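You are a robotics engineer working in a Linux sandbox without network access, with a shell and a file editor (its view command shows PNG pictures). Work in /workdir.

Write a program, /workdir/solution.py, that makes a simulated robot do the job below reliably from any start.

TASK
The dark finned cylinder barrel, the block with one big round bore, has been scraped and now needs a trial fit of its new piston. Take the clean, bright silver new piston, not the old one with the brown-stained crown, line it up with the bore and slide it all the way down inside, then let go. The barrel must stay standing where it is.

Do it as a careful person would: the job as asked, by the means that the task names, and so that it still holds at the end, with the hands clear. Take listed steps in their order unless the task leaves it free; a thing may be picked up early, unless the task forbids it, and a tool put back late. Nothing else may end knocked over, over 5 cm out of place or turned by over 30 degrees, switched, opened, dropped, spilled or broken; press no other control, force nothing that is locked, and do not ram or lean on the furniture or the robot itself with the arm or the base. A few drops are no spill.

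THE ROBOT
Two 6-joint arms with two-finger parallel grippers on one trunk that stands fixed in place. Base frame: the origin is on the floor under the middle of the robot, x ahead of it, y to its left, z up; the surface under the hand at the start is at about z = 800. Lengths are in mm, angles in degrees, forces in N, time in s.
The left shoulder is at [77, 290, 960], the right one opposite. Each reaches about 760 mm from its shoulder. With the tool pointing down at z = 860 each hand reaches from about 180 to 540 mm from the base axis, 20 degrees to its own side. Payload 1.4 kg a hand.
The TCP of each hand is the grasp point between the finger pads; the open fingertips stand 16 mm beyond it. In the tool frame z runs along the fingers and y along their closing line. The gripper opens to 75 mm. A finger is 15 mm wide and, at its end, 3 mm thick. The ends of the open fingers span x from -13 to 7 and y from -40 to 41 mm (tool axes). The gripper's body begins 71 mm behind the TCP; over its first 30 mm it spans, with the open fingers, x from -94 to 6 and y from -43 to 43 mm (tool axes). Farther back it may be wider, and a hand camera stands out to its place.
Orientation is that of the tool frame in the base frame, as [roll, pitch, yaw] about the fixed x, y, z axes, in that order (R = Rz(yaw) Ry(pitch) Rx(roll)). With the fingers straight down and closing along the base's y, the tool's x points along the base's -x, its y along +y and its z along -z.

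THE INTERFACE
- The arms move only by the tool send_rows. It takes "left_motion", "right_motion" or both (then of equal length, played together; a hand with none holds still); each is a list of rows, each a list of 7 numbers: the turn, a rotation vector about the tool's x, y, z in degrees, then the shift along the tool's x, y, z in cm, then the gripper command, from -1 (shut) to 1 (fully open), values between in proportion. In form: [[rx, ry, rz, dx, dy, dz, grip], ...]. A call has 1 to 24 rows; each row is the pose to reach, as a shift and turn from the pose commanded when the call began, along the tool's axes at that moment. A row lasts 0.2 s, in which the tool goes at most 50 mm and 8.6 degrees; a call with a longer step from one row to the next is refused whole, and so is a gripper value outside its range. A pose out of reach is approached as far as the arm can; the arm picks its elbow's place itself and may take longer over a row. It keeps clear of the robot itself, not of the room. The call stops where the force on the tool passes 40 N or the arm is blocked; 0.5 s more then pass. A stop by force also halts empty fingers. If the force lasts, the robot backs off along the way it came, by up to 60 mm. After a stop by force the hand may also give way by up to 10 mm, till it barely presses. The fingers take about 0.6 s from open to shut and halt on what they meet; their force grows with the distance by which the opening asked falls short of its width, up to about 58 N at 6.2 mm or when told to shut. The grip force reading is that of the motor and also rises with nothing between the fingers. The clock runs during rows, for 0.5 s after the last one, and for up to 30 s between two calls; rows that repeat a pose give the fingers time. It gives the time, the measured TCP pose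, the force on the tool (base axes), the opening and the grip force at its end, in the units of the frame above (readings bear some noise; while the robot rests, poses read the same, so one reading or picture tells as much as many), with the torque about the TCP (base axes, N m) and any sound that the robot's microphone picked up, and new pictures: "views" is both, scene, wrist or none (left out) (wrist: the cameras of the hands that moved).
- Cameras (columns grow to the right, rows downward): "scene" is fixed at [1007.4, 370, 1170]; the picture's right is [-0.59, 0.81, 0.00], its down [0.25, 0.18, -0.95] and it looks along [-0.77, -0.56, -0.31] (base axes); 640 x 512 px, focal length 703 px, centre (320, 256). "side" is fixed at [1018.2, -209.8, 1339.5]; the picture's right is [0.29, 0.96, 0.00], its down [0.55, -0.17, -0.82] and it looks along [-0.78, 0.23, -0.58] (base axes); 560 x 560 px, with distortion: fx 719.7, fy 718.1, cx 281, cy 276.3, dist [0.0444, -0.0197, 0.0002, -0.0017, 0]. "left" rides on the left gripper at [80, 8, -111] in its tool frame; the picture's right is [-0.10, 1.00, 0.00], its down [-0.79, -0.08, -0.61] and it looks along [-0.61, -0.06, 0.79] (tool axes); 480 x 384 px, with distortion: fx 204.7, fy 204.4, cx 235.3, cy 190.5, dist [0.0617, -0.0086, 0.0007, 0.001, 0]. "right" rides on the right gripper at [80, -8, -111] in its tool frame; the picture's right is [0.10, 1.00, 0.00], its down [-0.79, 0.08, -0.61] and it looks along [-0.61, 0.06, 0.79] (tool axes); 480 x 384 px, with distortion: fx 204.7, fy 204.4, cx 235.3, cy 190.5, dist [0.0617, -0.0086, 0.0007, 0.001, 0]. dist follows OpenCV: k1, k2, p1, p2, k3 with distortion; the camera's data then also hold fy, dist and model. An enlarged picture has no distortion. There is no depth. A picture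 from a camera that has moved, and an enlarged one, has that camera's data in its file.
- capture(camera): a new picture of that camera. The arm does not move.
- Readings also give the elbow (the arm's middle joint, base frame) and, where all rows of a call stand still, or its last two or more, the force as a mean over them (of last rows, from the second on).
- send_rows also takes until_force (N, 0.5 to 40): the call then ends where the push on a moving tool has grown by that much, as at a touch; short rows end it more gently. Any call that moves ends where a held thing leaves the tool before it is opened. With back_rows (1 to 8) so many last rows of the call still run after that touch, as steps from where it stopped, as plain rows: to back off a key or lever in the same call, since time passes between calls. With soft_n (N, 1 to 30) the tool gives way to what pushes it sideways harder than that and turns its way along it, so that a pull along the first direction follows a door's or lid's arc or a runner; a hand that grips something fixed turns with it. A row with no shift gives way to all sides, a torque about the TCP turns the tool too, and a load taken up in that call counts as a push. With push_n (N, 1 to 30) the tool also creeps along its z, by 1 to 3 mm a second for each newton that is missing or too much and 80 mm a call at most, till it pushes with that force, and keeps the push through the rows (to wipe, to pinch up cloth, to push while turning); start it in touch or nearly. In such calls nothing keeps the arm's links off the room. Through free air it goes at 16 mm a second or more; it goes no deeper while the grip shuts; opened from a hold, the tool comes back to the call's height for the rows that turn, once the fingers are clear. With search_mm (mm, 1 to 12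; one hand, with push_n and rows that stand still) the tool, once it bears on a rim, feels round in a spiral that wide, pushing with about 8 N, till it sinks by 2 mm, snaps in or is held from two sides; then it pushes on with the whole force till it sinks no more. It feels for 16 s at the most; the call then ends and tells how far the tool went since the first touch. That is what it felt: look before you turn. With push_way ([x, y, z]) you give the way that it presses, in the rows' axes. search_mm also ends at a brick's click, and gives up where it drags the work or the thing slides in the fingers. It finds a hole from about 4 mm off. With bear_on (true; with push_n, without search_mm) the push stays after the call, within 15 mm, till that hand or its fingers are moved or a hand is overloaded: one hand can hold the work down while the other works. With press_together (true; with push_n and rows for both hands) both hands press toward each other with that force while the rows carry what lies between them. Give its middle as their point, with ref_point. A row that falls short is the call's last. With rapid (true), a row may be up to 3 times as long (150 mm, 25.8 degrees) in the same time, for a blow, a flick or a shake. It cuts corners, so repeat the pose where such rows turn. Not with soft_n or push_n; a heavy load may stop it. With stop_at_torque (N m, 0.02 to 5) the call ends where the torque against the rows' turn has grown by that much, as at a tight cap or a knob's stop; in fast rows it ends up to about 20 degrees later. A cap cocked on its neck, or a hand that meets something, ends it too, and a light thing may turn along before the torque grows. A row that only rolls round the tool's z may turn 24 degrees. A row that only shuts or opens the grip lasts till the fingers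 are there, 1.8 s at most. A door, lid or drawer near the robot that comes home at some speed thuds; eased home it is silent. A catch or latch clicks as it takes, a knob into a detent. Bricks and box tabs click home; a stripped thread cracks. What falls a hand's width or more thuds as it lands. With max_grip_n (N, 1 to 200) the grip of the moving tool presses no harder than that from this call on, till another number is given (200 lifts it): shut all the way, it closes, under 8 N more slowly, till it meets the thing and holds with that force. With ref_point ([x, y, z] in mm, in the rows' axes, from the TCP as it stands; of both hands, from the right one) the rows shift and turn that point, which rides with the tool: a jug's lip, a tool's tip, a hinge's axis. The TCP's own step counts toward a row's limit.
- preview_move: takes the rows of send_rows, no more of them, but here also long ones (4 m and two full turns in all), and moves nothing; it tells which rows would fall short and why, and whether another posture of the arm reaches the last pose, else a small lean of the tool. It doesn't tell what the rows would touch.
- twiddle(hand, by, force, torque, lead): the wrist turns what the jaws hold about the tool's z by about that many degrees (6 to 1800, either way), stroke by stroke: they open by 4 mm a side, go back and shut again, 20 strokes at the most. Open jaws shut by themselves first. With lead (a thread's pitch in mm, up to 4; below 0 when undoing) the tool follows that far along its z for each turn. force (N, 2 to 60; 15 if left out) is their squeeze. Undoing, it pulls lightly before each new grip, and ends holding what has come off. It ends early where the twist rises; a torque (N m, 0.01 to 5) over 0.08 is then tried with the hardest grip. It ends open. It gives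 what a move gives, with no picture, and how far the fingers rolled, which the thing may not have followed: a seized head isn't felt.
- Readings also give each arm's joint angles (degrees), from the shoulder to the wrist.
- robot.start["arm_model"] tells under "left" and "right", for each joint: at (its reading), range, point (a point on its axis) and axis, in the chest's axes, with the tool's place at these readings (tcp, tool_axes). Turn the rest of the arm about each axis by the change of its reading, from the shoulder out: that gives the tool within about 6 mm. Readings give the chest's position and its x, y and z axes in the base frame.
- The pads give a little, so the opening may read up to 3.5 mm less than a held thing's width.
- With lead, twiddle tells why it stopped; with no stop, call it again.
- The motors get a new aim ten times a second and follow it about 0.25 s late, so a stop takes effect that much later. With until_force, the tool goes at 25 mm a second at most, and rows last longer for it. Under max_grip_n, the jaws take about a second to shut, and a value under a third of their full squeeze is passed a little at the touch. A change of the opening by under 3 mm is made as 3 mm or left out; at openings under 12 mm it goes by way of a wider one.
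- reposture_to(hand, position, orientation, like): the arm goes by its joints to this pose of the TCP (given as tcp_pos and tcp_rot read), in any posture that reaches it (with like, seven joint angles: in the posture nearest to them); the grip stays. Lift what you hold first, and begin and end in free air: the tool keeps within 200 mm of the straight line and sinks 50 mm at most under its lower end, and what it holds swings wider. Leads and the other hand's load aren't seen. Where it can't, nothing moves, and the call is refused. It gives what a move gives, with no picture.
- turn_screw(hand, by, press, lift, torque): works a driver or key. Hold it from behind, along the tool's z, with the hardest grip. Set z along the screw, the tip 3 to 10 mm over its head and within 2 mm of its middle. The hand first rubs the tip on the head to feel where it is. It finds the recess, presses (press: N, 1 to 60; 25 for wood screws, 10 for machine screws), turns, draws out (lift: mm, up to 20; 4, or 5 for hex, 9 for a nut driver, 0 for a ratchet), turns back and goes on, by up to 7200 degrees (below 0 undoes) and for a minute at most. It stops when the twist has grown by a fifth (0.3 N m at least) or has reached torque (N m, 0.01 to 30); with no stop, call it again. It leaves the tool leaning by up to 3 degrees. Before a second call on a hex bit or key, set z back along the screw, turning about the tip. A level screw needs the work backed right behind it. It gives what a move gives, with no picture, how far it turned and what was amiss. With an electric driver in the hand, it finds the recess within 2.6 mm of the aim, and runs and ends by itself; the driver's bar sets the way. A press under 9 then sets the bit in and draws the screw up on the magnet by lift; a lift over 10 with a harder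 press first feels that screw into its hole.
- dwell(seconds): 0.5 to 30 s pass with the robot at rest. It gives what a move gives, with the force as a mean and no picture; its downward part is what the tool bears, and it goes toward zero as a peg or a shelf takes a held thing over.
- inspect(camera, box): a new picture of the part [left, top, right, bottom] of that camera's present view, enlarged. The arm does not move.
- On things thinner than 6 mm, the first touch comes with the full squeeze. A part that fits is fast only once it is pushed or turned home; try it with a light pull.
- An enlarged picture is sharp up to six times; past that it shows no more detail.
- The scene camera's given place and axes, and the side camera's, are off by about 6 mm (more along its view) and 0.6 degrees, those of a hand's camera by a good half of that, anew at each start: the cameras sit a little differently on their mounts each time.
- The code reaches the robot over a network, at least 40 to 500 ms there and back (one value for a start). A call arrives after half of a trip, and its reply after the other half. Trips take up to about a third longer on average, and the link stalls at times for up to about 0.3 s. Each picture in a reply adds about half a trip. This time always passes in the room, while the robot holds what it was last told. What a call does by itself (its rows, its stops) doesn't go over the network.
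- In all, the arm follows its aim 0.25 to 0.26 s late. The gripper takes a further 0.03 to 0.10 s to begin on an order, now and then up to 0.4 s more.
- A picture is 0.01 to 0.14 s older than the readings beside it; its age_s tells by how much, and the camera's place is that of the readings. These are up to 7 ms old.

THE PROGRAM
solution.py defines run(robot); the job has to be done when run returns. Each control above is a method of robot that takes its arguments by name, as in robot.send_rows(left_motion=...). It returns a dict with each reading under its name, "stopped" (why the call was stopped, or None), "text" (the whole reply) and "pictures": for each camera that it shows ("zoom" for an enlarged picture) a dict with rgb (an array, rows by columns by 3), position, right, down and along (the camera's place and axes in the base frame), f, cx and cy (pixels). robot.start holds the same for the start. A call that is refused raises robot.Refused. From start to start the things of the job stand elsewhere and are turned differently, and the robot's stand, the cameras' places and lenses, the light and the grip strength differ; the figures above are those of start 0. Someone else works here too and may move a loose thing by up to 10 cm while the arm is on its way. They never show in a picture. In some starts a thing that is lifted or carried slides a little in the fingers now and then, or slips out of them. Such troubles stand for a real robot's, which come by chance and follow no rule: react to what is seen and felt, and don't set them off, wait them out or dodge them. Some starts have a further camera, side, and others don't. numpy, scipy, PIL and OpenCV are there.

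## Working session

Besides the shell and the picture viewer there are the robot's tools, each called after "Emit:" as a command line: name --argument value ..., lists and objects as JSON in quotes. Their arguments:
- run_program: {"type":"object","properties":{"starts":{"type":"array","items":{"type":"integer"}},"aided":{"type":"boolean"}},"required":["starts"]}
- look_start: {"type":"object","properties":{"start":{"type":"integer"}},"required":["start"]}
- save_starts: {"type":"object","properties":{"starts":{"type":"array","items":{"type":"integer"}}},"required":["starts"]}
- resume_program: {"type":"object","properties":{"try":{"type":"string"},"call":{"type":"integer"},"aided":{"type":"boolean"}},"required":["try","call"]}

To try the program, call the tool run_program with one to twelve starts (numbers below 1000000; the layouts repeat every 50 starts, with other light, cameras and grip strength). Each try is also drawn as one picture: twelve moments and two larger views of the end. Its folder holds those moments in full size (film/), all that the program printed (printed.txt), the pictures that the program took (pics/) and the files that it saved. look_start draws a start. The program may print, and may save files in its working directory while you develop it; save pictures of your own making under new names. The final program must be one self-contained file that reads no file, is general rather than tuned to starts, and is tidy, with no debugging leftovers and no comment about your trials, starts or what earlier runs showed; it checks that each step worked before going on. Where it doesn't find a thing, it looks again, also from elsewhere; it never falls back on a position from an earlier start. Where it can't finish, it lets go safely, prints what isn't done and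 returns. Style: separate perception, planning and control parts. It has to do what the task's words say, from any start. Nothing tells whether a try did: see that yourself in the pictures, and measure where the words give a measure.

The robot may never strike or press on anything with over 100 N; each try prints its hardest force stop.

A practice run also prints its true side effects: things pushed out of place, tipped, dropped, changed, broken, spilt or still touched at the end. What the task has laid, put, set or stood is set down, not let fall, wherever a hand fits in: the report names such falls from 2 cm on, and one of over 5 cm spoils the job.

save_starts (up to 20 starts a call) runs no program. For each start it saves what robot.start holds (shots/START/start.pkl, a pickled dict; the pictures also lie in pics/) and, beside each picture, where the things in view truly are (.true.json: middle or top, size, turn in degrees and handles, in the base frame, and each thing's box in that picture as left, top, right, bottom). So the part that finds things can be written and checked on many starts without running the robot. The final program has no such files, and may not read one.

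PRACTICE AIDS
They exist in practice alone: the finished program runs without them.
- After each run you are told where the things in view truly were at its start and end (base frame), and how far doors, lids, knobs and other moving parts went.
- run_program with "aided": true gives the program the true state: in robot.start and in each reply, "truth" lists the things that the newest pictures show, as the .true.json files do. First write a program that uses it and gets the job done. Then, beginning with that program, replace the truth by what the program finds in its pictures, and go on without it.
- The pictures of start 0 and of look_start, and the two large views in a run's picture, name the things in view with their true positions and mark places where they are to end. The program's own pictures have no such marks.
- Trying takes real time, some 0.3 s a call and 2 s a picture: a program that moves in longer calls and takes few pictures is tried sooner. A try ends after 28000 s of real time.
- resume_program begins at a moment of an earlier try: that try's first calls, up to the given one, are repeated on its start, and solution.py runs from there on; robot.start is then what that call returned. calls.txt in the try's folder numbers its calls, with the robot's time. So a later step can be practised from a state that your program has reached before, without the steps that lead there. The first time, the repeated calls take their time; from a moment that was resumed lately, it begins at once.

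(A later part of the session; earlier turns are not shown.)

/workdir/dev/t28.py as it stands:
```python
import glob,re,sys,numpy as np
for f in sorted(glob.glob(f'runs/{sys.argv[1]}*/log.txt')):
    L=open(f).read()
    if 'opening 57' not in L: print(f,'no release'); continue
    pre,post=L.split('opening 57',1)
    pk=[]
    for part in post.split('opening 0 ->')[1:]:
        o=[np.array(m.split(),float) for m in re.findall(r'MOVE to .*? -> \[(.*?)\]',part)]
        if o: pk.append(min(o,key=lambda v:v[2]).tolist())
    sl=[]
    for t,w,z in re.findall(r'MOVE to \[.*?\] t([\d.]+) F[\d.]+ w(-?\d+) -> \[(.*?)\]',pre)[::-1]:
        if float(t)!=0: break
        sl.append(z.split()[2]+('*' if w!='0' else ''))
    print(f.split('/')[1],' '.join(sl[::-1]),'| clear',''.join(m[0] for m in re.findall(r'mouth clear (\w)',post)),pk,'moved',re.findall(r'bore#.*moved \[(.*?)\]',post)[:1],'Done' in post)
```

Emit:
run_program --starts '[212,213,214,215,216,217,218,219,220,221,222,223]'

```text
start 212: the program ran to its end; ended at 117 s after 49 calls; force stops 0; side effects: none; picture: runs/080_start212/film.png
truly, at the start (base frame, mm): new piston middle [593.0, -129.0, 820.0], turned -5.0 degrees; cylinder bore top [578.0, 100.0, 800.0], turned -11.0 degrees; dowel pin middle [542.0, 99.0, 888.0], turned -41.0 degrees; cylinder barrel middle [586.0, 106.0, 844.0], turned -41.0 degrees; dowel pin middle [614.0, 101.0, 888.0], turned -41.0 degrees
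truly, at the end (base frame, mm): new piston middle [578.0, 100.0, 820.0], turned 13.0 degrees; cylinder bore top [578.0, 100.0, 800.0], turned -11.0 degrees; dowel pin middle [542.0, 99.0, 888.0], turned -41.0 degrees
Done: the new piston is down in the bore, and the hands are clear.

start 213: the program ran to its end; ended at 100 s after 43 calls; force stops 0; side effects: none; picture: runs/080_start213/film.png
truly, at the start (base frame, mm): new piston middle [475.0, -213.0, 820.0], turned -75.0 degrees; dowel pin middle [511.0, 27.0, 888.0], turned -80.0 degrees; cylinder barrel middle [549.0, 5.0, 844.0], turned -80.0 degrees; dowel pin middle [567.0, -17.0, 888.0], turned -80.0 degrees
truly, at the end (base frame, mm): new piston middle [539.0, 5.0, 820.0], turned -54.0 degrees; cylinder bore top [539.0, 5.0, 800.0], turned -50.0 degrees; large spanner middle [650.0, 475.0, 804.0], turned 144.0 degrees
Done: the new piston is down in the bore, and the hands are clear.

start 214: the program ran to its end; ended at 122 s after 67 calls; force stops 0; side effects: none; picture: runs/080_start214/film.png
truly, at the start (base frame, mm): new piston middle [490.0, -33.0, 820.0], turned -122.0 degrees; cylinder bore top [499.0, 90.0, 800.0], turned -3.0 degrees; dowel pin middle [464.0, 84.0, 888.0], turned -33.0 degrees; cylinder barrel middle [506.0, 97.0, 844.0], turned -33.0 degrees; dowel pin middle [534.0, 95.0, 888.0], turned -33.0 degrees
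truly, at the end (base frame, mm): new piston middle [499.0, 90.0, 820.0], turned -110.0 degrees; cylinder bore top [499.0, 90.0, 800.0], turned -3.0 degrees; dowel pin middle [464.0, 84.0, 888.0], turned -33.0 degrees; cylinder barrel middle [506.0, 97.0, 844.0], turned -33.0 degrees; dowel pin middle [534.0, 95.0, 888.0], turned -33.0 degrees
Setback: the piston is not where it was seen.
Done: the new piston is down in the bore, and the hands are clear.

start 215: the program ran to its end; ended at 102 s after 50 calls; force stops 0; side effects: none; picture: runs/080_start215/film.png
truly, at the start (base frame, mm): new piston middle [529.0, -110.0, 820.0], turned -112.0 degrees; dowel pin middle [575.0, 183.0, 888.0], turned -88.0 degrees; cylinder barrel middle [610.0, 156.0, 844.0], turned -88.0 degrees; dowel pin middle [625.0, 132.0, 888.0], turned -88.0 degrees
truly, at the end (base frame, mm): new piston middle [600.0, 158.0, 820.0], turned -84.0 degrees; cylinder bore top [600.0, 158.0, 800.0], turned -58.0 degrees; large spanner middle [600.0, 525.0, 804.0], turned 144.0 degrees; dowel pin middle [575.0, 183.0, 888.0], turned -88.0 degrees; engine bracket middle [605.0, 548.0, 802.0], turned 144.0 degrees; pressure plate middle [634.0, 445.0, 812.0], turned -90.0 degrees; medium spanner middle [592.0, 597.0, 803.0], turned 136.0 degrees
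Done: the new piston is down in the bore, and the hands are clear.

start 216: the program ran to its end; ended at 277 s after 133 calls; force stops 0; side effects: none; picture: runs/080_start216/film.png
truly, at the start (base frame, mm): new piston middle [539.0, -99.0, 820.0], turned 73.0 degrees; cylinder bore top [557.0, 138.0, 800.0], turned -134.0 degrees; dowel pin middle [538.0, 107.0, 888.0], turned -164.0 degrees; cylinder barrel middle [558.0, 128.0, 844.0], turned -164.0 degrees; dowel pin middle [576.0, 168.0, 888.0], turned -164.0 degrees; air filter box middle [684.0, 338.0, 843.0], turned -90.0 degrees
truly, at the end (base frame, mm): new piston middle [557.0, 138.0, 820.0], turned 94.0 degrees; cylinder bore top [557.0, 138.0, 800.0], turned -134.0 degrees; large spanner middle [600.0, 525.0, 804.0], turned 144.0 degrees; dowel pin middle [576.0, 168.0, 888.0], turned -164.0 degrees; engine bracket middle [605.0, 548.0, 802.0], turned 144.0 degrees; medium spanner middle [592.0, 597.0, 803.0], turned 136.0 degrees; dowel pin middle [538.0, 107.0, 888.0], turned -164.0 degrees; cylinder barrel middle [558.0, 128.0, 844.0], turned -164.0 degrees
Setback: the piston has slipped out of the fingers.
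Setback: the piston has slipped out of the fingers.
Setback: the piston has slid too far down in the fingers.
Setback: the piston has slipped out of the fingers.
Done: the new piston is down in the bore, and the hands are clear.

start 217: the program ran to its end; ended at 113 s after 51 calls; force stops 0; side effects: none; picture: runs/080_start217/film.png
truly, at the start (base frame, mm): new piston middle [445.0, -14.0, 820.0], turned 16.0 degrees; cylinder bore top [589.0, 51.0, 800.0], turned 41.0 degrees; dowel pin middle [568.0, 22.0, 888.0], turned 11.0 degrees; dowel pin middle [610.0, 80.0, 888.0], turned 11.0 degrees; cylinder barrel middle [589.0, 61.0, 844.0], turned 11.0 degrees
truly, at the end (base frame, mm): new piston middle [588.0, 51.0, 820.0], turned 28.0 degrees; cylinder bore top [588.0, 51.0, 800.0], turned 40.0 degrees
Done: the new piston is down in the bore, and the hands are clear.

start 218: the program ran to its end; ended at 103 s after 45 calls; force stops 0; side effects: none; picture: runs/080_start218/film.png
truly, at the start (base frame, mm): new piston middle [483.0, -91.0, 820.0], turned -143.0 degrees; cylinder bore top [626.0, 132.0, 800.0], turned -98.0 degrees; dowel pin middle [629.0, 96.0, 888.0], turned -128.0 degrees; dowel pin middle [623.0, 168.0, 888.0], turned -128.0 degrees; cylinder barrel middle [632.0, 124.0, 844.0], turned -128.0 degrees
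truly, at the end (base frame, mm): new piston middle [626.0, 132.0, 820.0], turned -116.0 degrees; cylinder bore top [626.0, 132.0, 800.0], turned -97.0 degrees
Done: the new piston is down in the bore, and the hands are clear.

start 219: the program ran to its end; ended at 142 s after 73 calls; force stops 0; side effects: none; picture: runs/080_start219/film.png
truly, at the start (base frame, mm): new piston middle [621.0, -102.0, 820.0], turned 7.0 degrees; dowel pin middle [579.0, 98.0, 888.0], turned -162.0 degrees; cylinder barrel middle [598.0, 119.0, 844.0], turned -162.0 degrees; dowel pin middle [615.0, 160.0, 888.0], turned -162.0 degrees
truly, at the end (base frame, mm): new piston middle [597.0, 129.0, 820.0], turned 41.0 degrees; cylinder bore top [597.0, 129.0, 800.0], turned -132.0 degrees
Done: the new piston is down in the bore, and the hands are clear.

start 220: the program ran to its end; ended at 89 s after 47 calls; force stops 0; side effects: none; picture: runs/080_start220/film.png
truly, at the start (base frame, mm): new piston middle [486.0, -184.0, 820.0], turned -64.0 degrees; dowel pin middle [415.0, 16.0, 888.0], turned 175.0 degrees; cylinder barrel middle [441.0, 29.0, 844.0], turned 175.0 degrees; dowel pin middle [473.0, 59.0, 888.0], turned 175.0 degrees
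truly, at the end (base frame, mm): new piston middle [444.0, 38.0, 820.0], turned -41.0 degrees; dowel pin middle [473.0, 59.0, 888.0], turned 175.0 degrees; dowel pin middle [415.0, 16.0, 888.0], turned 175.0 degrees
Done: the new piston is down in the bore, and the hands are clear.

start 221: the program ran to its end; ended at 109 s after 51 calls; force stops 0; side effects: none; picture: runs/080_start221/film.png
truly, at the start (base frame, mm): new piston middle [477.0, 21.0, 820.0], turned 63.0 degrees; cylinder bore top [633.0, -53.0, 800.0], turned 28.0 degrees; dowel pin middle [606.0, -76.0, 888.0], turned -2.0 degrees; cylinder barrel middle [635.0, -44.0, 844.0], turned -2.0 degrees; dowel pin middle [660.0, -30.0, 888.0], turned -2.0 degrees
truly, at the end (base frame, mm): new piston middle [633.0, -53.0, 820.0], turned 48.0 degrees; cylinder bore top [633.0, -53.0, 800.0], turned 28.0 degrees
Done: the new piston is down in the bore, and the hands are clear.

start 222: the program ran to its end; ended at 109 s after 55 calls; force stops 0; side effects: none; picture: runs/080_start222/film.png
truly, at the start (base frame, mm): new piston middle [533.0, -137.0, 820.0], turned 107.0 degrees; cylinder bore top [625.0, 42.0, 800.0], turned -107.0 degrees; dowel pin middle [622.0, 6.0, 888.0], turned -137.0 degrees; dowel pin middle [628.0, 77.0, 888.0], turned -137.0 degrees; cylinder barrel middle [630.0, 33.0, 844.0], turned -137.0 degrees
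truly, at the end (base frame, mm): new piston middle [625.0, 42.0, 820.0], turned 125.0 degrees; cylinder bore top [625.0, 42.0, 800.0], turned -107.0 degrees
Done: the new piston is down in the bore, and the hands are clear.

start 223: the program ran to its end; ended at 204 s after 104 calls; force stops 0; side effects: none; picture: runs/080_start223/film.png
truly, at the start (base frame, mm): new piston middle [608.0, -133.0, 820.0], turned -131.0 degrees; cylinder bore top [544.0, 208.0, 800.0], turned 66.0 degrees; dowel pin middle [536.0, 173.0, 888.0], turned 36.0 degrees; dowel pin middle [552.0, 243.0, 888.0], turned 36.0 degrees; cylinder barrel middle [540.0, 217.0, 844.0], turned 36.0 degrees
truly, at the end (base frame, mm): new piston middle [544.0, 208.0, 820.0], turned -83.0 degrees; cylinder bore top [544.0, 208.0, 800.0], turned 66.0 degrees; dowel pin middle [552.0, 243.0, 888.0], turned 36.0 degrees; cylinder barrel middle [540.0, 217.0, 844.0], turned 36.0 degrees; dowel pin middle [536.0, 173.0, 888.0], turned 36.0 degrees
Setback: the piston has slipped out of the fingers.
Done: the new piston is down in the bore, and the hands are clear.
```

```bash
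cd /workdir && python3 dev/t28.py 079; python3 dev/t28.py 080; for r in 079_start209 080_start216; do echo == $r; grep "opening\|Setback\|held\|TRAVEL\|LOCATED the new" runs/$r/log.txt | cut -c1-130; done
```

```text
079_start200 -13.6 -17.6 | clear FFT [[11.9, 0.8, -40.5]] moved ['-18.9  -1.2   0.6'] True
079_start201 -12.6 -15.5 | clear FFT [[13.0, 0.3, -41.8]] moved [' 0.3 -0.1 -1.5'] True
079_start202 -8.7 -11.7 -14. | clear T [] moved [' 0.5 -0.2 -0.4'] True
079_start203 -13.9 -18. | clear FFFFT [[14.7, 1.7, -25.1], [12.4, 6.2, -36.6]] moved [' 0.2 -8.8  7.9'] True
079_start204 -10.6 -11.3 -15.1* | clear T [] moved [' 1.6  3.6 -0.7'] True
079_start205 -9.2 -10.7 -12.6 -13.9 -15.8 | clear T [] moved [' 4.6 -3.8 -9.6'] True
079_start206 -9. -11.9 -13.6 -15.8 | clear T [] moved ['  3.8 -16.8  -2.7'] True
079_start207 -8. -9.5 -10.3 -12.1* -13.1* -14.9* | clear T [] moved ['-0.5  0.  -0.4'] True
079_start208 -10.4 -13. -15.3 | clear T [] moved ['-5.5 -4.2  6.9'] True
079_start209 -9.5 -12.3 -14. -17.6 | clear T [] moved ['0.3 0.2 0.1'] True
079_start210 -7.8 -10.7 -11.9 -14.5 | clear T [] moved ['-1.6  3.4 -0.1'] True
079_start211 -12. -14.2 | clear T [] moved ['  9.1 -23.9   9.8'] True
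080_start212 -9.1 -12.8 -16.3 | clear T [] moved [' 1.3 -8.3 12.9'] True
080_start213 -11.5 -13.7 -17.3 | clear T [] moved [' 4.6 -9.4 -3.6'] True
080_start214 -8.3 -10.2 -12.1 -14. | clear T [] moved ['-0.7 -1.4 -0.6'] True
080_start215 -8.1 -9.8 -12. -14.1 | clear T [] moved ['-0.2 -0.3  0. '] True
080_start216 -9.3 -12.3 -14.8 | clear T [] moved ['-0.4 -1.5 -0.9'] True
080_start217 -6.3 -8.2 -10.5 -11.4 -11.5* -14.6* | clear T [] moved ['-0.3 -0.4  1.7'] True
080_start218 -5.8 -7.7 -10.3 -11.2 -12.4* -13.5* -16.* | clear T [] moved ['-0.5  0.2 -0.1'] True
080_start219 -6.4 -9.7 -11.5 -13.7 -15. | clear T [] moved ['-0.4 -0.3 -0.6'] True
080_start220 -7.1 -10.1 -12.4 -14.9 | clear T [] moved ['  3.  -15.1   1.1'] True
080_start221 -8.5 -10.4 -11.8 -15.4 | clear T [] moved ['-3.2  1.8  2.4'] True
080_start222 -7.3 -9.9 -12.5 -13.7 -15. | clear T [] moved ['-1.5 -4.3 -2.4'] True
080_start223 -6. -8.8 -10.8 -12.8 -14.1 | clear T [] moved ['0.1 0.  0. '] True
== 079_start209
[0] LOCATED the new piston [ 537.81 -191.    838.  ]
[10]   TRAVEL miss 4.3 [-3.1 -1.9 -2.3] bend 112
[14]   TRAVEL miss 4.8 [-0.4 -0.4  4.8] bend 124
[34] opening 0 -> 49.2 at [ 584.   -163.7   836.27]
[37]   TRAVEL miss 15.2 [ -3.2  -2.1 -14.7] bend 104
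[40]   TRAVEL miss 7.1 [-1.8 -0.1 -6.8] bend 86
[40]   held True [-3.4 -0.1  2.3] [-41.    0.3] q0.56 open 49.2
[47]   TRAVEL miss 5.0 [ 2.4 -1.3  4.3] bend 96
[58]   held True [-3.3 -0.1  1.9] [-40.8   0.2] q0.54 open 49.2
[73] opening 75.0 -> 75.0 at [439.3   -1.   838.17]
[76]   TRAVEL miss 9.5 [ 0.1 -1.2 -9.4] bend 98
[80]   TRAVEL miss 9.3 [-0.6  2.4  9. ] bend 111
[80] LOCATED the new piston [444.52 -13.05 838.  ]
[92]   TRAVEL miss 5.7 [-1.1  4.8 -2.9] bend 124
[106] opening 0 -> 49.0 at [437.7   -2.7  838.45]
[109]   TRAVEL miss 9.9 [-0.7  0.4 -9.9] bend 118
[111]    REPLY stopped in row 7 (left hand): the held thing left the tool; the commanded pose is now the measured one ['stopped in
[111] Setback: the piston has slipped out of the fingers.
[115]   TRAVEL miss 0.8 [ 0.  -0.5 -0.6] bend 110
[117] opening 75.0 -> 75.0 at [ 250.3   419.4  1009.35]
[117] LOCATED the new piston [431.24 -32.11 838.  ]
[126]   TRAVEL miss 6.0 [-3.3  4.4 -2.4] bend 122
[139] opening 0 -> 49.2 at [424.8  -20.4  837.99]
[141]    REPLY stopped in row 7 (left hand): the held thing left the tool; the commanded pose is now the measured one ['stopped in
[141] Setback: the piston has slipped out of the fingers.
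[144]   TRAVEL miss 8.9 [-0.7  1.4 -8.8] bend 100
[149]   TRAVEL miss 7.7 [ 0.5 -1.9  7.5] bend 109
[150] opening 75.0 -> 74.7 at [ 249.9   418.8  1017.79]
[150] LOCATED the new piston [417.09 -16.71 838.  ]
[160]   TRAVEL miss 3.9 [-1.8  3.  -1.8] bend 126
[178] opening 0 -> 49.2 at [406.7   -6.9  835.82]
[180]    REPLY stopped in row 6 (left hand): the held thing left the tool; the commanded pose is now the measured one ['stopped in
[180] Setback: the piston has slipped out of the fingers.
[183]   TRAVEL miss 8.3 [-0.3  0.8 -8.3] bend 106
[187]   TRAVEL miss 7.7 [-0.8 -0.9  7.6] bend 109
[189] opening 75.0 -> 75.0 at [ 249.2   419.2  1017.62]
[189] LOCATED the new piston [401.42  -2.87 838.  ]
[197]   TRAVEL miss 2.1 [-0.9  1.9  0.5] bend 128
[218] opening 0 -> 49.2 at [389.2    7.3  835.51]
[220]   TRAVEL miss 6.4 [-1.6  1.4 -6. ] bend 128
[223]    REPLY stopped in row 10 (left hand): the held thing left the tool; the commanded pose is now the measured one ['heard: th
[223] Setback: the piston has slipped out of the fingers.
[227]   TRAVEL miss 2.3 [ 0.2 -1.2 -2. ] bend 111
[229] opening 75.0 -> 75.0 at [ 250.6   419.3  1007.71]
[229] LOCATED the new piston [425.8   38.28 838.  ]
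[238]   TRAVEL miss 4.7 [-2.6  1.4  3.6] bend 129
[251] opening 0 -> 49.0 at [417.7   46.7  836.54]
[254]   TRAVEL miss 7.3 [-0.3 -0.6 -7.3] bend 129
[257]   TRAVEL miss 6.0 [-1.9  1.1 -5.6] bend 111
[257]   held True [-2.5  0.   1.1] [-41.6  -0.1] q0.68 open 49.0
[261]   TRAVEL miss 9.3 [-0.6 -2.6  8.9] bend 75
[264]   held True [-2.3 -0.1  0.9] [-41.5   0. ] q0.79 open 49.0
[268]   held True [-2.5 -0.   1.1] [-41.6  -0.1] q0.73 open 49.0
[271]   held True [-2.4  0.   1. ] [-41.5  -0.1] q0.67 open 49.0
[275]   held True [-2.4  0.   1. ] [-41.6  -0.1] q0.74 open 49.0
[300] opening 57.0 -> 57.2 at [557.9  137.9  908.54]
[303]   TRAVEL miss 4.7 [ 2.9 -1.4 -3.4] bend 82
[305]   TRAVEL miss 11.6 [-0.5  0.3 11.6] bend 72
[309]   TRAVEL miss 3.9 [ 0.9  0.7 -3.7] bend 110
[311] opening 75.0 -> 75.0 at [ 251.   420.5 1006.3]
== 080_start216
[0] LOCATED the new piston [532.15 -95.92 838.  ]
[9]   TRAVEL miss 1.7 [ 1.2 -1.   0.6] bend 111
[14]   TRAVEL miss 5.1 [-0.   2.4  4.5] bend 96
[31] opening 0 -> 49.0 at [ 533.9 -101.2  837.5]
[33]   TRAVEL miss 20.3 [ -2.2   1.8 -20.1] bend 77
[36]    REPLY stopped in row 7 (left hand): the held thing left the tool; the commanded pose is now the measured one ['stopped in 
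[36] Setback: the piston has slipped out of the fingers.
[38]   TRAVEL miss 5.2 [-1.1  0.1  5.1] bend 53
[42]   TRAVEL miss 6.3 [ 0.8 -1.4 -6.1] bend 112
[44] opening 75.0 -> 74.9 at [ 250.9  418.5 1003.9]
[44] LOCATED the new piston [479.15 -96.25 838.  ]
[55]   TRAVEL miss 4.1 [-0.7  3.7  1.7] bend 107
[72] opening 0 -> 49.3 at [ 480.2  -102.2   837.34]
[74]   TRAVEL miss 16.0 [ -1.7   0.9 -15.9] bend 92
[77]    REPLY stopped in row 8 (left hand): the held thing left the tool; the commanded pose is now the measured one ['stopped in 
[77] Setback: the piston has slipped out of the fingers.
[82]   TRAVEL miss 1.9 [ 0.2 -1.4 -1.3] bend 111
[83] opening 75.0 -> 74.9 at [ 249.9   419.5  1008.74]
[83] LOCATED the new piston [ 438.81 -108.58  838.  ]
[94]   TRAVEL miss 4.5 [-1.6  4.2  0.5] bend 112
[109] opening 0 -> 49.3 at [ 441.4 -114.9  837.9]
[111]   TRAVEL miss 14.6 [ -0.5   0.8 -14.6] bend 98
[114]   TRAVEL miss 6.7 [-0.7  1.  -6.6] bend 78
[114]   held True [-2.6  0.1  2.6] [-41.5  -0. ] q0.69 open 49.3
[119]   TRAVEL miss 12.5 [-2.7 -0.  12.2] bend 84
[122]   held True [ 3.3 -0.1  5.3] [-39.7   0.4] q0.63 open 48.6
[126]   held True [ 7.6 -0.1  9.6] [-37.4   0.2] q0.63 open 48.6
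[126] Setback: the piston has slid too far down in the fingers.
[126]   held True [ 7.5 -0.   9.7] [-37.4   0.2] q0.68 open 48.6
[131]   TRAVEL miss 6.0 [2.4 4.2 3.5] bend 59
[138]   held True [ 7.4 -0.   9.8] [-37.3   0.2] q0.72 open 48.6
[150] opening 75.0 -> 74.6 at [ 439.7  -119.1   853.04]
[153]   TRAVEL miss 5.8 [ 0.  -0.3 -5.8] bend 60
[158]   TRAVEL miss 4.5 [-0.8 -1.5  4.1] bend 111
[158] LOCATED the new piston [ 435.89 -110.44  838.  ]
[169]   TRAVEL miss 4.1 [-1.4  3.8  0.6] bend 112
[188] opening 0 -> 49.0 at [ 437.6  -115.8   836.69]
[191]    REPLY stopped in row 7 (left hand): the held thing left the tool; the commanded pose is now the measured one ['stopped in
[191] Setback: the piston has slipped out of the fingers.
[194]   TRAVEL miss 11.0 [  0.9   0.1 -11. ] bend 80
[199]   TRAVEL miss 10.6 [-1.2 -0.4 10.5] bend 109
[200] opening 75.0 -> 74.9 at [ 249.1   419.3  1020.39]
[200] LOCATED the new piston [419.07 -92.33 838.  ]
[211]   TRAVEL miss 4.8 [-1.3  4.6 -0. ] bend 118
[224] opening 0 -> 49.0 at [420.6  -99.8  839.22]
[227]   TRAVEL miss 13.0 [ -0.8   0.5 -13. ] bend 105
[230]   TRAVEL miss 7.0 [-0.8  2.1 -6.6] bend 87
[230]   held True [-1.8  0.   3. ] [-41.7  -0.3] q0.70 open 49.0
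[235]   TRAVEL miss 11.4 [-2.5 -1.5 11. ] bend 85
[238]   held True [-1.4 -0.1  2.3] [-41.3   0.1] q0.64 open 49.0
[241]   held True [-1.5 -0.   2.5] [-41.6  -0.1] q0.60 open 49.0
[245]   held True [-1.4 -0.   2.5] [-41.7  -0.2] q0.65 open 49.0
[248]   held True [-1.4 -0.   2.4] [-41.6  -0.2] q0.68 open 49.0
[267] opening 57.0 -> 57.0 at [556.6  136.6  914.08]
[269]   TRAVEL miss 5.7 [-0.1 -0.1 -5.7] bend 87
[271]   TRAVEL miss 13.0 [-0.1  0.1 13. ] bend 75
[275]   TRAVEL miss 4.8 [ 3.4  1.2 -3.2] bend 111
[276] opening 75.0 -> 74.9 at [ 252.4   420.4  1007.01]
```

Emit:
run_program --starts '[224,225,226,227,228,229,230,231,232,233,234,235]'

```text
start 224: the program ran to its end; ended at 256 s after 116 calls; force stops 0; side effects: none; picture: runs/081_start224/film.png
truly, at the start (base frame, mm): new piston middle [719.0, -67.0, 820.0], turned 18.0 degrees; cylinder bore top [643.0, 74.0, 800.0], turned -69.0 degrees; dowel pin middle [623.0, 104.0, 888.0], turned -99.0 degrees; cylinder barrel middle [652.0, 70.0, 844.0], turned -99.0 degrees; dowel pin middle [663.0, 44.0, 888.0], turned -99.0 degrees
truly, at the end (base frame, mm): new piston middle [643.0, 74.0, 820.0], turned 42.0 degrees; cylinder bore top [643.0, 74.0, 800.0], turned -69.0 degrees
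Setback: the piston has slipped out of the fingers.
Setback: the piston is not where it was seen.
Done: the new piston is down in the bore, and the hands are clear.

start 225: the program ran to its end; ended at 182 s after 96 calls; force stops 0; side effects: none; picture: runs/081_start225/film.png
truly, at the start (base frame, mm): new piston middle [718.0, -50.0, 820.0], turned -115.0 degrees; cylinder bore top [490.0, 131.0, 800.0], turned 177.0 degrees; dowel pin middle [455.0, 125.0, 888.0], turned 147.0 degrees; cylinder barrel middle [483.0, 124.0, 844.0], turned 147.0 degrees; dowel pin middle [525.0, 136.0, 888.0], turned 147.0 degrees
truly, at the end (base frame, mm): new piston middle [490.0, 131.0, 820.0], turned -92.0 degrees; cylinder bore top [490.0, 131.0, 800.0], turned 177.0 degrees; dowel pin middle [455.0, 125.0, 888.0], turned 147.0 degrees; cylinder barrel middle [483.0, 124.0, 844.0], turned 147.0 degrees; dowel pin middle [525.0, 136.0, 888.0], turned 147.0 degrees
Done: the new piston is down in the bore, and the hands are clear.

start 226: the program ran to its end; ended at 96 s after 46 calls; force stops 0; side effects: none; picture: runs/081_start226/film.png
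truly, at the start (base frame, mm): new piston middle [684.0, -51.0, 820.0], turned -45.0 degrees; dowel pin middle [606.0, 29.0, 888.0], turned 5.0 degrees; cylinder barrel middle [631.0, 66.0, 844.0], turned 5.0 degrees; dowel pin middle [654.0, 82.0, 888.0], turned 5.0 degrees
truly, at the end (base frame, mm): new piston middle [630.0, 56.0, 820.0], turned -60.0 degrees; cylinder bore top [630.0, 56.0, 800.0], turned 36.0 degrees
Done: the new piston is down in the bore, and the hands are clear.

start 227: the program ran to its end; ended at 93 s after 39 calls; force stops 0; side effects: none; picture: runs/081_start227/film.png
truly, at the start (base frame, mm): new piston middle [500.0, -109.0, 820.0], turned 3.0 degrees; dowel pin middle [601.0, 89.0, 888.0], turned -117.0 degrees; cylinder barrel middle [618.0, 49.0, 844.0], turned -117.0 degrees; dowel pin middle [619.0, 20.0, 888.0], turned -117.0 degrees
truly, at the end (base frame, mm): new piston middle [610.0, 55.0, 820.0], turned 20.0 degrees; cylinder bore top [610.0, 55.0, 800.0], turned -87.0 degrees
Done: the new piston is down in the bore, and the hands are clear.

start 228: the program ran to its end; ended at 212 s after 111 calls; force stops 0; side effects: none; picture: runs/081_start228/film.png
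truly, at the start (base frame, mm): new piston middle [649.0, -181.0, 820.0], turned -13.0 degrees; cylinder bore top [557.0, 53.0, 800.0], turned 65.0 degrees; dowel pin middle [549.0, 18.0, 888.0], turned 35.0 degrees; dowel pin middle [565.0, 88.0, 888.0], turned 35.0 degrees; cylinder barrel middle [553.0, 62.0, 844.0], turned 35.0 degrees
truly, at the end (base frame, mm): new piston middle [557.0, 53.0, 820.0], turned 9.0 degrees; cylinder bore top [557.0, 53.0, 800.0], turned 65.0 degrees
Setback: the piston has slipped out of the fingers.
Setback: the piston is not where it was seen.
Setback: the piston has slipped out of the fingers.
Done: the new piston is down in the bore, and the hands are clear.

start 229: the program ran to its end; ended at 120 s after 56 calls; force stops 0; side effects: none; picture: runs/081_start229/film.png
truly, at the start (base frame, mm): new piston middle [587.0, -107.0, 820.0], turned 135.0 degrees; cylinder bore top [637.0, 111.0, 800.0], turned -51.0 degrees; dowel pin middle [609.0, 133.0, 888.0], turned -81.0 degrees; cylinder barrel middle [647.0, 110.0, 844.0], turned -81.0 degrees; dowel pin middle [665.0, 88.0, 888.0], turned -81.0 degrees
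truly, at the end (base frame, mm): new piston middle [637.0, 111.0, 820.0], turned 157.0 degrees; cylinder bore top [637.0, 111.0, 800.0], turned -51.0 degrees
Done: the new piston is down in the bore, and the hands are clear.

start 230: the program ran to its end; ended at 113 s after 56 calls; force stops 0; side effects: none; picture: runs/081_start230/film.png
truly, at the start (base frame, mm): new piston middle [557.0, -222.0, 820.0], turned 160.0 degrees; cylinder bore top [637.0, -37.0, 800.0], turned 69.0 degrees; dowel pin middle [642.0, -2.0, 888.0], turned 39.0 degrees; dowel pin middle [632.0, -72.0, 888.0], turned 39.0 degrees; cylinder barrel middle [632.0, -28.0, 844.0], turned 39.0 degrees
truly, at the end (base frame, mm): new piston middle [637.0, -37.0, 820.0], turned -175.0 degrees; cylinder bore top [637.0, -37.0, 800.0], turned 69.0 degrees
Setback: the piston is not where it was seen.
Done: the new piston is down in the bore, and the hands are clear.

start 231: the program ran to its end; ended at 91 s after 44 calls; force stops 0; side effects: none; picture: runs/081_start231/film.png
truly, at the start (base frame, mm): new piston middle [653.0, 30.0, 820.0], turned 77.0 degrees; dowel pin middle [547.0, 151.0, 888.0], turned 45.0 degrees; dowel pin middle [551.0, 223.0, 888.0], turned 45.0 degrees; cylinder barrel middle [544.0, 195.0, 844.0], turned 45.0 degrees
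truly, at the end (base frame, mm): new piston middle [549.0, 187.0, 820.0], turned 74.0 degrees; cylinder bore top [549.0, 187.0, 800.0], turned 75.0 degrees; dowel pin middle [551.0, 223.0, 888.0], turned 45.0 degrees; cylinder barrel middle [544.0, 195.0, 844.0], turned 45.0 degrees; dowel pin middle [547.0, 151.0, 888.0], turned 45.0 degrees
Done: the new piston is down in the bore, and the hands are clear.

start 232: the program ran to its end; ended at 133 s after 62 calls; force stops 0; side effects: none; picture: runs/081_start232/film.png
truly, at the start (base frame, mm): new piston middle [582.0, -247.0, 820.0], turned -117.0 degrees; cylinder bore top [534.0, 64.0, 800.0], turned -57.0 degrees; dowel pin middle [509.0, 89.0, 888.0], turned -87.0 degrees; cylinder barrel middle [544.0, 62.0, 844.0], turned -87.0 degrees; dowel pin middle [559.0, 39.0, 888.0], turned -87.0 degrees
truly, at the end (base frame, mm): new piston middle [534.0, 64.0, 820.0], turned -88.0 degrees; cylinder bore top [534.0, 64.0, 800.0], turned -57.0 degrees; large spanner middle [600.0, 475.0, 804.0], turned 144.0 degrees; medium spanner middle [592.0, 547.0, 803.0], turned 136.0 degrees; engine bracket middle [605.0, 498.0, 802.0], turned 144.0 degrees; pressure plate middle [634.0, 395.0, 812.0], turned -90.0 degrees; dowel pin middle [509.0, 89.0, 888.0], turned -87.0 degrees
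Setback: the piston has slipped out of the fingers.
Done: the new piston is down in the bore, and the hands are clear.

start 233: the program ran to its end; ended at 125 s after 60 calls; force stops 0; side effects: none; picture: runs/081_start233/film.png
truly, at the start (base frame, mm): new piston middle [721.0, -1.0, 820.0], turned -106.0 degrees; cylinder bore top [608.0, 184.0, 800.0], turned 82.0 degrees; dowel pin middle [605.0, 220.0, 888.0], turned 52.0 degrees; dowel pin middle [611.0, 148.0, 888.0], turned 53.0 degrees; cylinder barrel middle [602.0, 191.0, 844.0], turned 52.0 degrees
truly, at the end (base frame, mm): new piston middle [608.0, 184.0, 820.0], turned -94.0 degrees; cylinder bore top [608.0, 184.0, 800.0], turned 83.0 degrees; dowel pin middle [605.0, 220.0, 888.0], turned 53.0 degrees; cylinder barrel middle [602.0, 191.0, 844.0], turned 53.0 degrees
Done: the new piston is down in the bore, and the hands are clear.

start 234: the program ran to its end; ended at 96 s after 43 calls; force stops 0; side effects: none; picture: runs/081_start234/film.png
truly, at the start (base frame, mm): new piston middle [410.0, -75.0, 820.0], turned 27.0 degrees; dowel pin middle [552.0, 52.0, 888.0], turned 107.0 degrees; cylinder barrel middle [573.0, 33.0, 844.0], turned 107.0 degrees; dowel pin middle [614.0, 15.0, 888.0], turned 107.0 degrees; air filter box middle [684.0, 288.0, 843.0], turned -90.0 degrees
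truly, at the end (base frame, mm): new piston middle [583.0, 34.0, 820.0], turned 43.0 degrees; large spanner middle [600.0, 475.0, 804.0], turned 144.0 degrees; engine bracket middle [605.0, 498.0, 802.0], turned 144.0 degrees; medium spanner middle [592.0, 547.0, 803.0], turned 136.0 degrees
Done: the new piston is down in the bore, and the hands are clear.

start 235: the program ran to its end; ended at 82 s after 40 calls; force stops 0; side effects: none; picture: runs/081_start235/film.png
truly, at the start (base frame, mm): new piston middle [562.0, -47.0, 820.0], turned 101.0 degrees; dowel pin middle [457.0, 138.0, 888.0], turned -177.0 degrees; cylinder barrel middle [481.0, 154.0, 844.0], turned -177.0 degrees; dowel pin middle [507.0, 189.0, 888.0], turned -177.0 degrees
truly, at the end (base frame, mm): new piston middle [482.0, 164.0, 820.0], turned 117.0 degrees; dowel pin middle [507.0, 190.0, 888.0], turned -177.0 degrees; dowel pin middle [457.0, 138.0, 888.0], turned -177.0 degrees; cylinder barrel middle [481.0, 154.0, 844.0], turned -177.0 degrees
Done: the new piston is down in the bore, and the hands are clear.
```

Emit:
run_program --starts '[236,237,238,239,240,241,242,243,244,245,246,247]'

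```text
start 236: the program ran to its end; ended at 78 s after 42 calls; force stops 0; side effects: none; picture: runs/082_start236/film.png
truly, at the start (base frame, mm): new piston middle [471.0, 4.0, 820.0], turned -87.0 degrees; cylinder bore top [506.0, 235.0, 800.0], turned -132.0 degrees; dowel pin middle [488.0, 204.0, 888.0], turned -162.0 degrees; cylinder barrel middle [507.0, 225.0, 844.0], turned -162.0 degrees; dowel pin middle [524.0, 266.0, 888.0], turned -162.0 degrees
truly, at the end (base frame, mm): new piston middle [506.0, 235.0, 820.0], turned -56.0 degrees; cylinder bore top [506.0, 235.0, 800.0], turned -132.0 degrees; dowel pin middle [524.0, 266.0, 888.0], turned -162.0 degrees; dowel pin middle [488.0, 204.0, 888.0], turned -162.0 degrees; cylinder barrel middle [507.0, 225.0, 844.0], turned -162.0 degrees
Done: the new piston is down in the bore, and the hands are clear.

start 237: the program ran to its end; ended at 211 s after 99 calls; force stops 0; side effects: none; picture: runs/082_start237/film.png
truly, at the start (base frame, mm): new piston middle [566.0, -132.0, 820.0], turned 83.0 degrees; cylinder bore top [494.0, 96.0, 800.0], turned -13.0 degrees; dowel pin middle [458.0, 97.0, 888.0], turned -43.0 degrees; cylinder barrel middle [502.0, 102.0, 844.0], turned -43.0 degrees; dowel pin middle [530.0, 95.0, 888.0], turned -43.0 degrees
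truly, at the end (base frame, mm): new piston middle [493.0, 95.0, 820.0], turned 106.0 degrees; cylinder bore top [493.0, 95.0, 800.0], turned -13.0 degrees; dowel pin middle [457.0, 96.0, 888.0], turned -43.0 degrees; cylinder barrel middle [501.0, 101.0, 844.0], turned -43.0 degrees; dowel pin middle [529.0, 94.0, 888.0], turned -43.0 degrees
Setback: the piston has slid too far down in the fingers.
Setback: the piston has slipped out of the fingers.
Done: the new piston is down in the bore, and the hands are clear.

start 238: the program ran to its end; ended at 174 s after 83 calls; force stops 0; side effects: none; picture: runs/082_start238/film.png
truly, at the start (base frame, mm): new piston middle [639.0, -96.0, 820.0], turned -165.0 degrees; cylinder bore top [464.0, 128.0, 800.0], turned 59.0 degrees; dowel pin middle [452.0, 94.0, 888.0], turned 29.0 degrees; dowel pin middle [476.0, 162.0, 888.0], turned 29.0 degrees; cylinder barrel middle [461.0, 137.0, 844.0], turned 29.0 degrees
truly, at the end (base frame, mm): new piston middle [464.0, 128.0, 820.0], turned -136.0 degrees; cylinder bore top [464.0, 128.0, 800.0], turned 59.0 degrees; dowel pin middle [476.0, 162.0, 888.0], turned 29.0 degrees; cylinder barrel middle [461.0, 137.0, 844.0], turned 29.0 degrees; dowel pin middle [452.0, 94.0, 888.0], turned 29.0 degrees
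Setback: the piston has slipped out of the fingers.
Setback: the piston has slipped out of the fingers.
Done: the new piston is down in the bore, and the hands are clear.

start 239: the program ran to its end; ended at 180 s after 97 calls; force stops 0; side effects: none; picture: runs/082_start239/film.png
truly, at the start (base frame, mm): new piston middle [620.0, -40.0, 820.0], turned -125.0 degrees; cylinder bore top [491.0, 210.0, 800.0], turned -171.0 degrees; dowel pin middle [458.0, 197.0, 888.0], turned 159.0 degrees; cylinder barrel middle [486.0, 202.0, 844.0], turned 159.0 degrees; dowel pin middle [524.0, 223.0, 888.0], turned 159.0 degrees
truly, at the end (base frame, mm): new piston middle [491.0, 210.0, 820.0], turned -105.0 degrees; cylinder bore top [491.0, 210.0, 800.0], turned -171.0 degrees; dowel pin middle [458.0, 197.0, 888.0], turned 159.0 degrees; cylinder barrel middle [486.0, 202.0, 844.0], turned 159.0 degrees; dowel pin middle [524.0, 223.0, 888.0], turned 159.0 degrees
Setback: the piston has slipped out of the fingers.
Setback: the piston has slipped out of the fingers.
Done: the new piston is down in the bore, and the hands are clear.

start 240: the program ran to its end; ended at 87 s after 43 calls; force stops 0; side effects: none; picture: runs/082_start240/film.png
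truly, at the start (base frame, mm): new piston middle [499.0, -163.0, 820.0], turned -149.0 degrees; cylinder bore top [512.0, 103.0, 800.0], turned 113.0 degrees; dowel pin middle [491.0, 132.0, 888.0], turned 83.0 degrees; cylinder barrel middle [503.0, 106.0, 844.0], turned 83.0 degrees; dowel pin middle [533.0, 74.0, 888.0], turned 83.0 degrees
truly, at the end (base frame, mm): new piston middle [512.0, 103.0, 820.0], turned -126.0 degrees; cylinder bore top [512.0, 103.0, 800.0], turned 113.0 degrees; dowel pin middle [491.0, 132.0, 888.0], turned 83.0 degrees; cylinder barrel middle [503.0, 106.0, 844.0], turned 83.0 degrees
Done: the new piston is down in the bore, and the hands are clear.

start 241: the program ran to its end; ended at 104 s after 54 calls; force stops 0; side effects: none; picture: runs/082_start241/film.png
truly, at the start (base frame, mm): new piston middle [431.0, -32.0, 820.0], turned -150.0 degrees; cylinder bore top [503.0, 190.0, 800.0], turned 31.0 degrees; dowel pin middle [477.0, 165.0, 888.0], turned 2.0 degrees; dowel pin middle [529.0, 215.0, 888.0], turned 1.0 degrees; cylinder barrel middle [505.0, 200.0, 844.0], turned 1.0 degrees; air filter box middle [684.0, 338.0, 843.0], turned -90.0 degrees; pressure plate middle [634.0, 445.0, 812.0], turned -90.0 degrees; large spanner middle [600.0, 525.0, 804.0], turned 144.0 degrees
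truly, at the end (base frame, mm): new piston middle [503.0, 190.0, 820.0], turned -127.0 degrees; cylinder bore top [503.0, 190.0, 800.0], turned 31.0 degrees; dowel pin middle [477.0, 166.0, 888.0], turned 1.0 degrees; dowel pin middle [529.0, 215.0, 888.0], turned 1.0 degrees; cylinder barrel middle [505.0, 200.0, 844.0], turned 1.0 degrees; large spanner middle [600.0, 525.0, 804.0], turned 144.0 degrees; engine bracket middle [605.0, 548.0, 802.0], turned 144.0 degrees; pressure plate middle [634.0, 445.0, 812.0], turned -90.0 degrees; medium spanner middle [592.0, 598.0, 803.0], turned 136.0 degrees
Setback: the piston is not where it was seen.
Done: the new piston is down in the bore, and the hands are clear.

start 242: the program ran to its end; ended at 180 s after 83 calls; force stops 0; side effects: none; picture: runs/082_start242/film.png
truly, at the start (base frame, mm): new piston middle [618.0, -30.0, 820.0], turned 68.0 degrees; cylinder bore top [491.0, 111.0, 800.0], turned 39.0 degrees; dowel pin middle [469.0, 83.0, 888.0], turned 9.0 degrees; dowel pin middle [513.0, 139.0, 888.0], turned 9.0 degrees; cylinder barrel middle [491.0, 121.0, 844.0], turned 9.0 degrees
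truly, at the end (base frame, mm): new piston middle [491.0, 111.0, 820.0], turned 107.0 degrees; cylinder bore top [491.0, 111.0, 800.0], turned 39.0 degrees; dowel pin middle [513.0, 139.0, 888.0], turned 9.0 degrees; dowel pin middle [469.0, 83.0, 888.0], turned 9.0 degrees; cylinder barrel middle [491.0, 121.0, 844.0], turned 9.0 degrees
Setback: the piston has slipped out of the fingers.
Done: the new piston is down in the bore, and the hands are clear.

start 243: the program ran to its end; ended at 155 s after 69 calls; force stops 0; side effects: none; picture: runs/082_start243/film.png
truly, at the start (base frame, mm): new piston middle [460.0, -110.0, 820.0], turned -51.0 degrees; cylinder bore top [490.0, 76.0, 800.0], turned -93.0 degrees; dowel pin middle [484.0, 111.0, 888.0], turned -123.0 degrees; dowel pin middle [496.0, 41.0, 888.0], turned -123.0 degrees; cylinder barrel middle [497.0, 69.0, 844.0], turned -123.0 degrees
truly, at the end (base frame, mm): new piston middle [490.0, 76.0, 820.0], turned -31.0 degrees; cylinder bore top [490.0, 76.0, 800.0], turned -93.0 degrees; large spanner middle [600.0, 475.0, 804.0], turned 144.0 degrees; dowel pin middle [484.0, 111.0, 888.0], turned -123.0 degrees; medium spanner middle [592.0, 547.0, 803.0], turned 136.0 degrees; engine bracket middle [605.0, 498.0, 802.0], turned 144.0 degrees; pressure plate middle [634.0, 395.0, 812.0], turned -90.0 degrees
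Setback: the piston is not where it was seen.
Done: the new piston is down in the bore, and the hands are clear.

start 244: the program ran to its end; ended at 106 s after 48 calls; force stops 0; side effects: none; picture: runs/082_start244/film.png
truly, at the start (base frame, mm): new piston middle [538.0, -140.0, 820.0], turned 165.0 degrees; cylinder bore top [501.0, 64.0, 800.0], turned 151.0 degrees; dowel pin middle [467.0, 74.0, 888.0], turned 121.0 degrees; cylinder barrel middle [492.0, 61.0, 844.0], turned 121.0 degrees; dowel pin middle [535.0, 53.0, 888.0], turned 121.0 degrees
truly, at the end (base frame, mm): new piston middle [501.0, 64.0, 820.0], turned -173.0 degrees; cylinder bore top [501.0, 64.0, 800.0], turned 151.0 degrees; dowel pin middle [467.0, 74.0, 888.0], turned 121.0 degrees
Done: the new piston is down in the bore, and the hands are clear.

start 245: the program ran to its end; ended at 260 s after 122 calls; force stops 0; side effects: none; picture: runs/082_start245/film.png
truly, at the start (base frame, mm): new piston middle [447.0, -108.0, 820.0], turned -167.0 degrees; cylinder bore top [586.0, 39.0, 800.0], turned -174.0 degrees; dowel pin middle [552.0, 28.0, 888.0], turned 156.0 degrees; cylinder barrel middle [580.0, 31.0, 844.0], turned 156.0 degrees; dowel pin middle [620.0, 50.0, 888.0], turned 156.0 degrees
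truly, at the end (base frame, mm): new piston middle [586.0, 39.0, 820.0], turned -137.0 degrees; cylinder bore top [586.0, 39.0, 800.0], turned -173.0 degrees
Setback: the piston has slipped out of the fingers.
Setback: the piston is not where it was seen.
Setback: the piston has slipped out of the fingers.
Setback: the piston has slipped out of the fingers.
Done: the new piston is down in the bore, and the hands are clear.

start 246: the program ran to its end; ended at 114 s after 50 calls; force stops 0; side effects: none; picture: runs/082_start246/film.png
truly, at the start (base frame, mm): new piston middle [587.0, 7.0, 820.0], turned 137.0 degrees; cylinder bore top [676.0, 156.0, 800.0], turned -111.0 degrees; dowel pin middle [670.0, 121.0, 888.0], turned -141.0 degrees; dowel pin middle [682.0, 191.0, 888.0], turned -141.0 degrees; cylinder barrel middle [681.0, 147.0, 844.0], turned -141.0 degrees
truly, at the end (base frame, mm): new piston middle [676.0, 156.0, 820.0], turned 156.0 degrees; cylinder bore top [676.0, 156.0, 800.0], turned -111.0 degrees
Setback: the piston is not where it was seen.
Done: the new piston is down in the bore, and the hands are clear.

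start 247: the program ran to its end; ended at 74 s after 42 calls; force stops 0; side effects: none; picture: runs/082_start247/film.png
truly, at the start (base frame, mm): new piston middle [555.0, 70.0, 820.0], turned -168.0 degrees; dowel pin middle [483.0, 261.0, 888.0], turned -118.0 degrees; dowel pin middle [501.0, 191.0, 888.0], turned -118.0 degrees; cylinder barrel middle [500.0, 220.0, 844.0], turned -118.0 degrees
truly, at the end (base frame, mm): new piston middle [492.0, 226.0, 820.0], turned -177.0 degrees; dowel pin middle [483.0, 261.0, 888.0], turned -118.0 degrees; cylinder barrel middle [500.0, 220.0, 844.0], turned -118.0 degrees; dowel pin middle [501.0, 191.0, 888.0], turned -118.0 degrees; large spanner middle [600.0, 575.0, 804.0], turned 144.0 degrees; pressure plate middle [634.0, 495.0, 812.0], turned -90.0 degrees; engine bracket middle [605.0, 598.0, 802.0], turned 144.0 degrees
Done: the new piston is down in the bore, and the hands are clear.
```

```bash
cd /workdir && python3 dev/t28.py 081; python3 dev/t28.py 082; cat dev/m32.py; cat dev/m24.py; cp -r src old/src_v6
```

```text
081_start224 -10.1 -15.2 | clear T [] moved [' 1.6  6.9 -0.3'] True
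081_start225 -7.7 -10.6 -12.9 -13.6 -15.2* | clear T [] moved [' 0.3 -3.   3.5'] True
081_start226 -10.5 -14.1 | clear T [] moved [' 6.1 -9.9  6.2'] True
081_start227 -10.8 -13.9 -15.9 | clear T [] moved ['-1.1 -0.8  0.2'] True
081_start228 -11.9 -12.4 -14.3* | clear T [] moved [' -5.8 -10.3   2.9'] True
081_start229 -7.6 -10.2 -12.6 -14. -16.7 | clear T [] moved ['-0.4 -1.2 -1.9'] True
081_start230 -12.9 -17. | clear T [] moved [' 4.6 -2.6 -5.7'] True
081_start231 -7.8 -9.8 -12.1 -14.1 | clear T [] moved ['-0.8 -0.6  0.4'] True
081_start232 -9.4 -13.1 -15. | clear T [] moved ['-6.5  6.  -8. '] True
081_start233 -5.9 -9.1 -11.2 -12.8 -14.4 | clear T [] moved [' 2.2  0.5 -3. '] True
081_start234 -6.5 -8.5 -10.2 -11.4 -12.5 -13.9 -15.2 | clear T [] moved [' 0.7 -0.4 -1.7'] True
081_start235 -6.6 -11. -15.1 | clear T [] moved ['-0.1 -0.3 -0.8'] True
082_start236 -6.2 -8.2 -11.1 -13.3 -14.8 | clear T [] moved [' 0.5  0.9 -0.5'] True
082_start237 -6.1 -7.3 -8. -10.4* -12.1* -13.7* -16.4* | clear T [] moved ['  7.5 -16.5   4.3'] True
082_start238 -11.4 -15.8 | clear T [] moved ['-2.6 -1.3  4.3'] True
082_start239 -6.6 -7.9 -9.9 -12. -13.5 -15.2 | clear T [] moved ['-0.7  0.6  0.3'] True
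082_start240 -7.5 -10. -12.2 -14.5 | clear T [] moved [' 0.2 -0.7 -0.4'] True
082_start241 -7.9 -10.7 -13.8 -15.9 | clear T [] moved ['-0.1 -1.3 -0.5'] True
082_start242 -7.7 -10.2 -11.6 -13.6 -16. | clear T [] moved [' 4.6  7.1 -5.8'] True
082_start243 -6.9 -8.2 -9.2 -10.1 -13.* -14.6* | clear T [] moved [' 7.8 -9.4  0.7'] True
082_start244 -11.5 -13.6 -14.7 | clear T [] moved ['-3.5  3.8  0.7'] True
082_start245 -6.8 -8.4 -9.1 -9.2* -10.7* -13.4* -15.* | clear T [] moved ['-1.3  0.2 -0.3'] True
082_start246 -12.8 -15.9 | clear T [] moved [' 1.1 -0.7 -3.2'] True
082_start247 -6.4 -8.5 -11.1 -13.1 -14.9 | clear T [] moved ['-0.2 -0.5  0.4'] True
# squirt the piston out to about r=TARGET, then run the job
_r3=run
def setup(job):
    job.clear_hands(); crown=job.locate(NEW_PISTON)
    hand=job.take_hand('right' if crown[1]<0 else 'left')
    rot=tool_rot(hand.model.azimuth(crown),65); h=heading(rot)
    hand.travel(at_travel_height(crown+3*standoff(rot)),rot); hand.calibrate_camera()
    p=hand.see_standing_piston(Round(crown,UP),45,7)
    r=lambda: float(np.hypot(p.centre[0]-77,p.centre[1]-290*hand.side))
    hand.settle(p.centre-70*h+45*UP-rot@TIP_CORNER,rot,3); p=hand.see_standing_piston(p,45,3)
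    hand.set_opening(20)
    hand.settle(p.centre-40*h-6*UP-rot@TIP_CORNER,rot,2); p=hand.see_standing_piston(p,20,3)
    for _ in range(12):
        if r()>723: break
        hand.move_by(np.r_[min(15,726-r())*h,0,0,0],3); p=hand.see_standing_piston(p,20,3); print('r',r())
    hand.move_by(np.r_[-40*h+20*UP,0,0,0]); hand.set_opening(75); job.clear_hands(); return True
def run(robot):
    job=Job(robot); any(job.works(setup,job) for _ in range(3))
    for name,hand in job.hands.items():
        hand.sag=np.zeros(3); hand.lean=np.eye(3); hand.read(robot.dwell(seconds=.5))
    G['Job']=lambda robot:job
    _r3(robot)
# force: drop over the barrel
_hover=Fitting.hover; N=[0]
def hover(self,offset,tilt):
    _hover(self,offset,tilt); N[0]+=1
    if N[0]==DROP[0]:
        h=self.hand; log('FORCED DROP at',self.offset); held=h.held; h.set_opening(60); h.rise(); h.set_opening(0); h.held=held; h.send([STILL])
Fitting.hover=hover
DROP=[0]; _r2=run
def run(robot):
    DROP[0]=1+int(abs(robot.start['pictures']['scene']['position'][1]))%3; _r2(robot)
```

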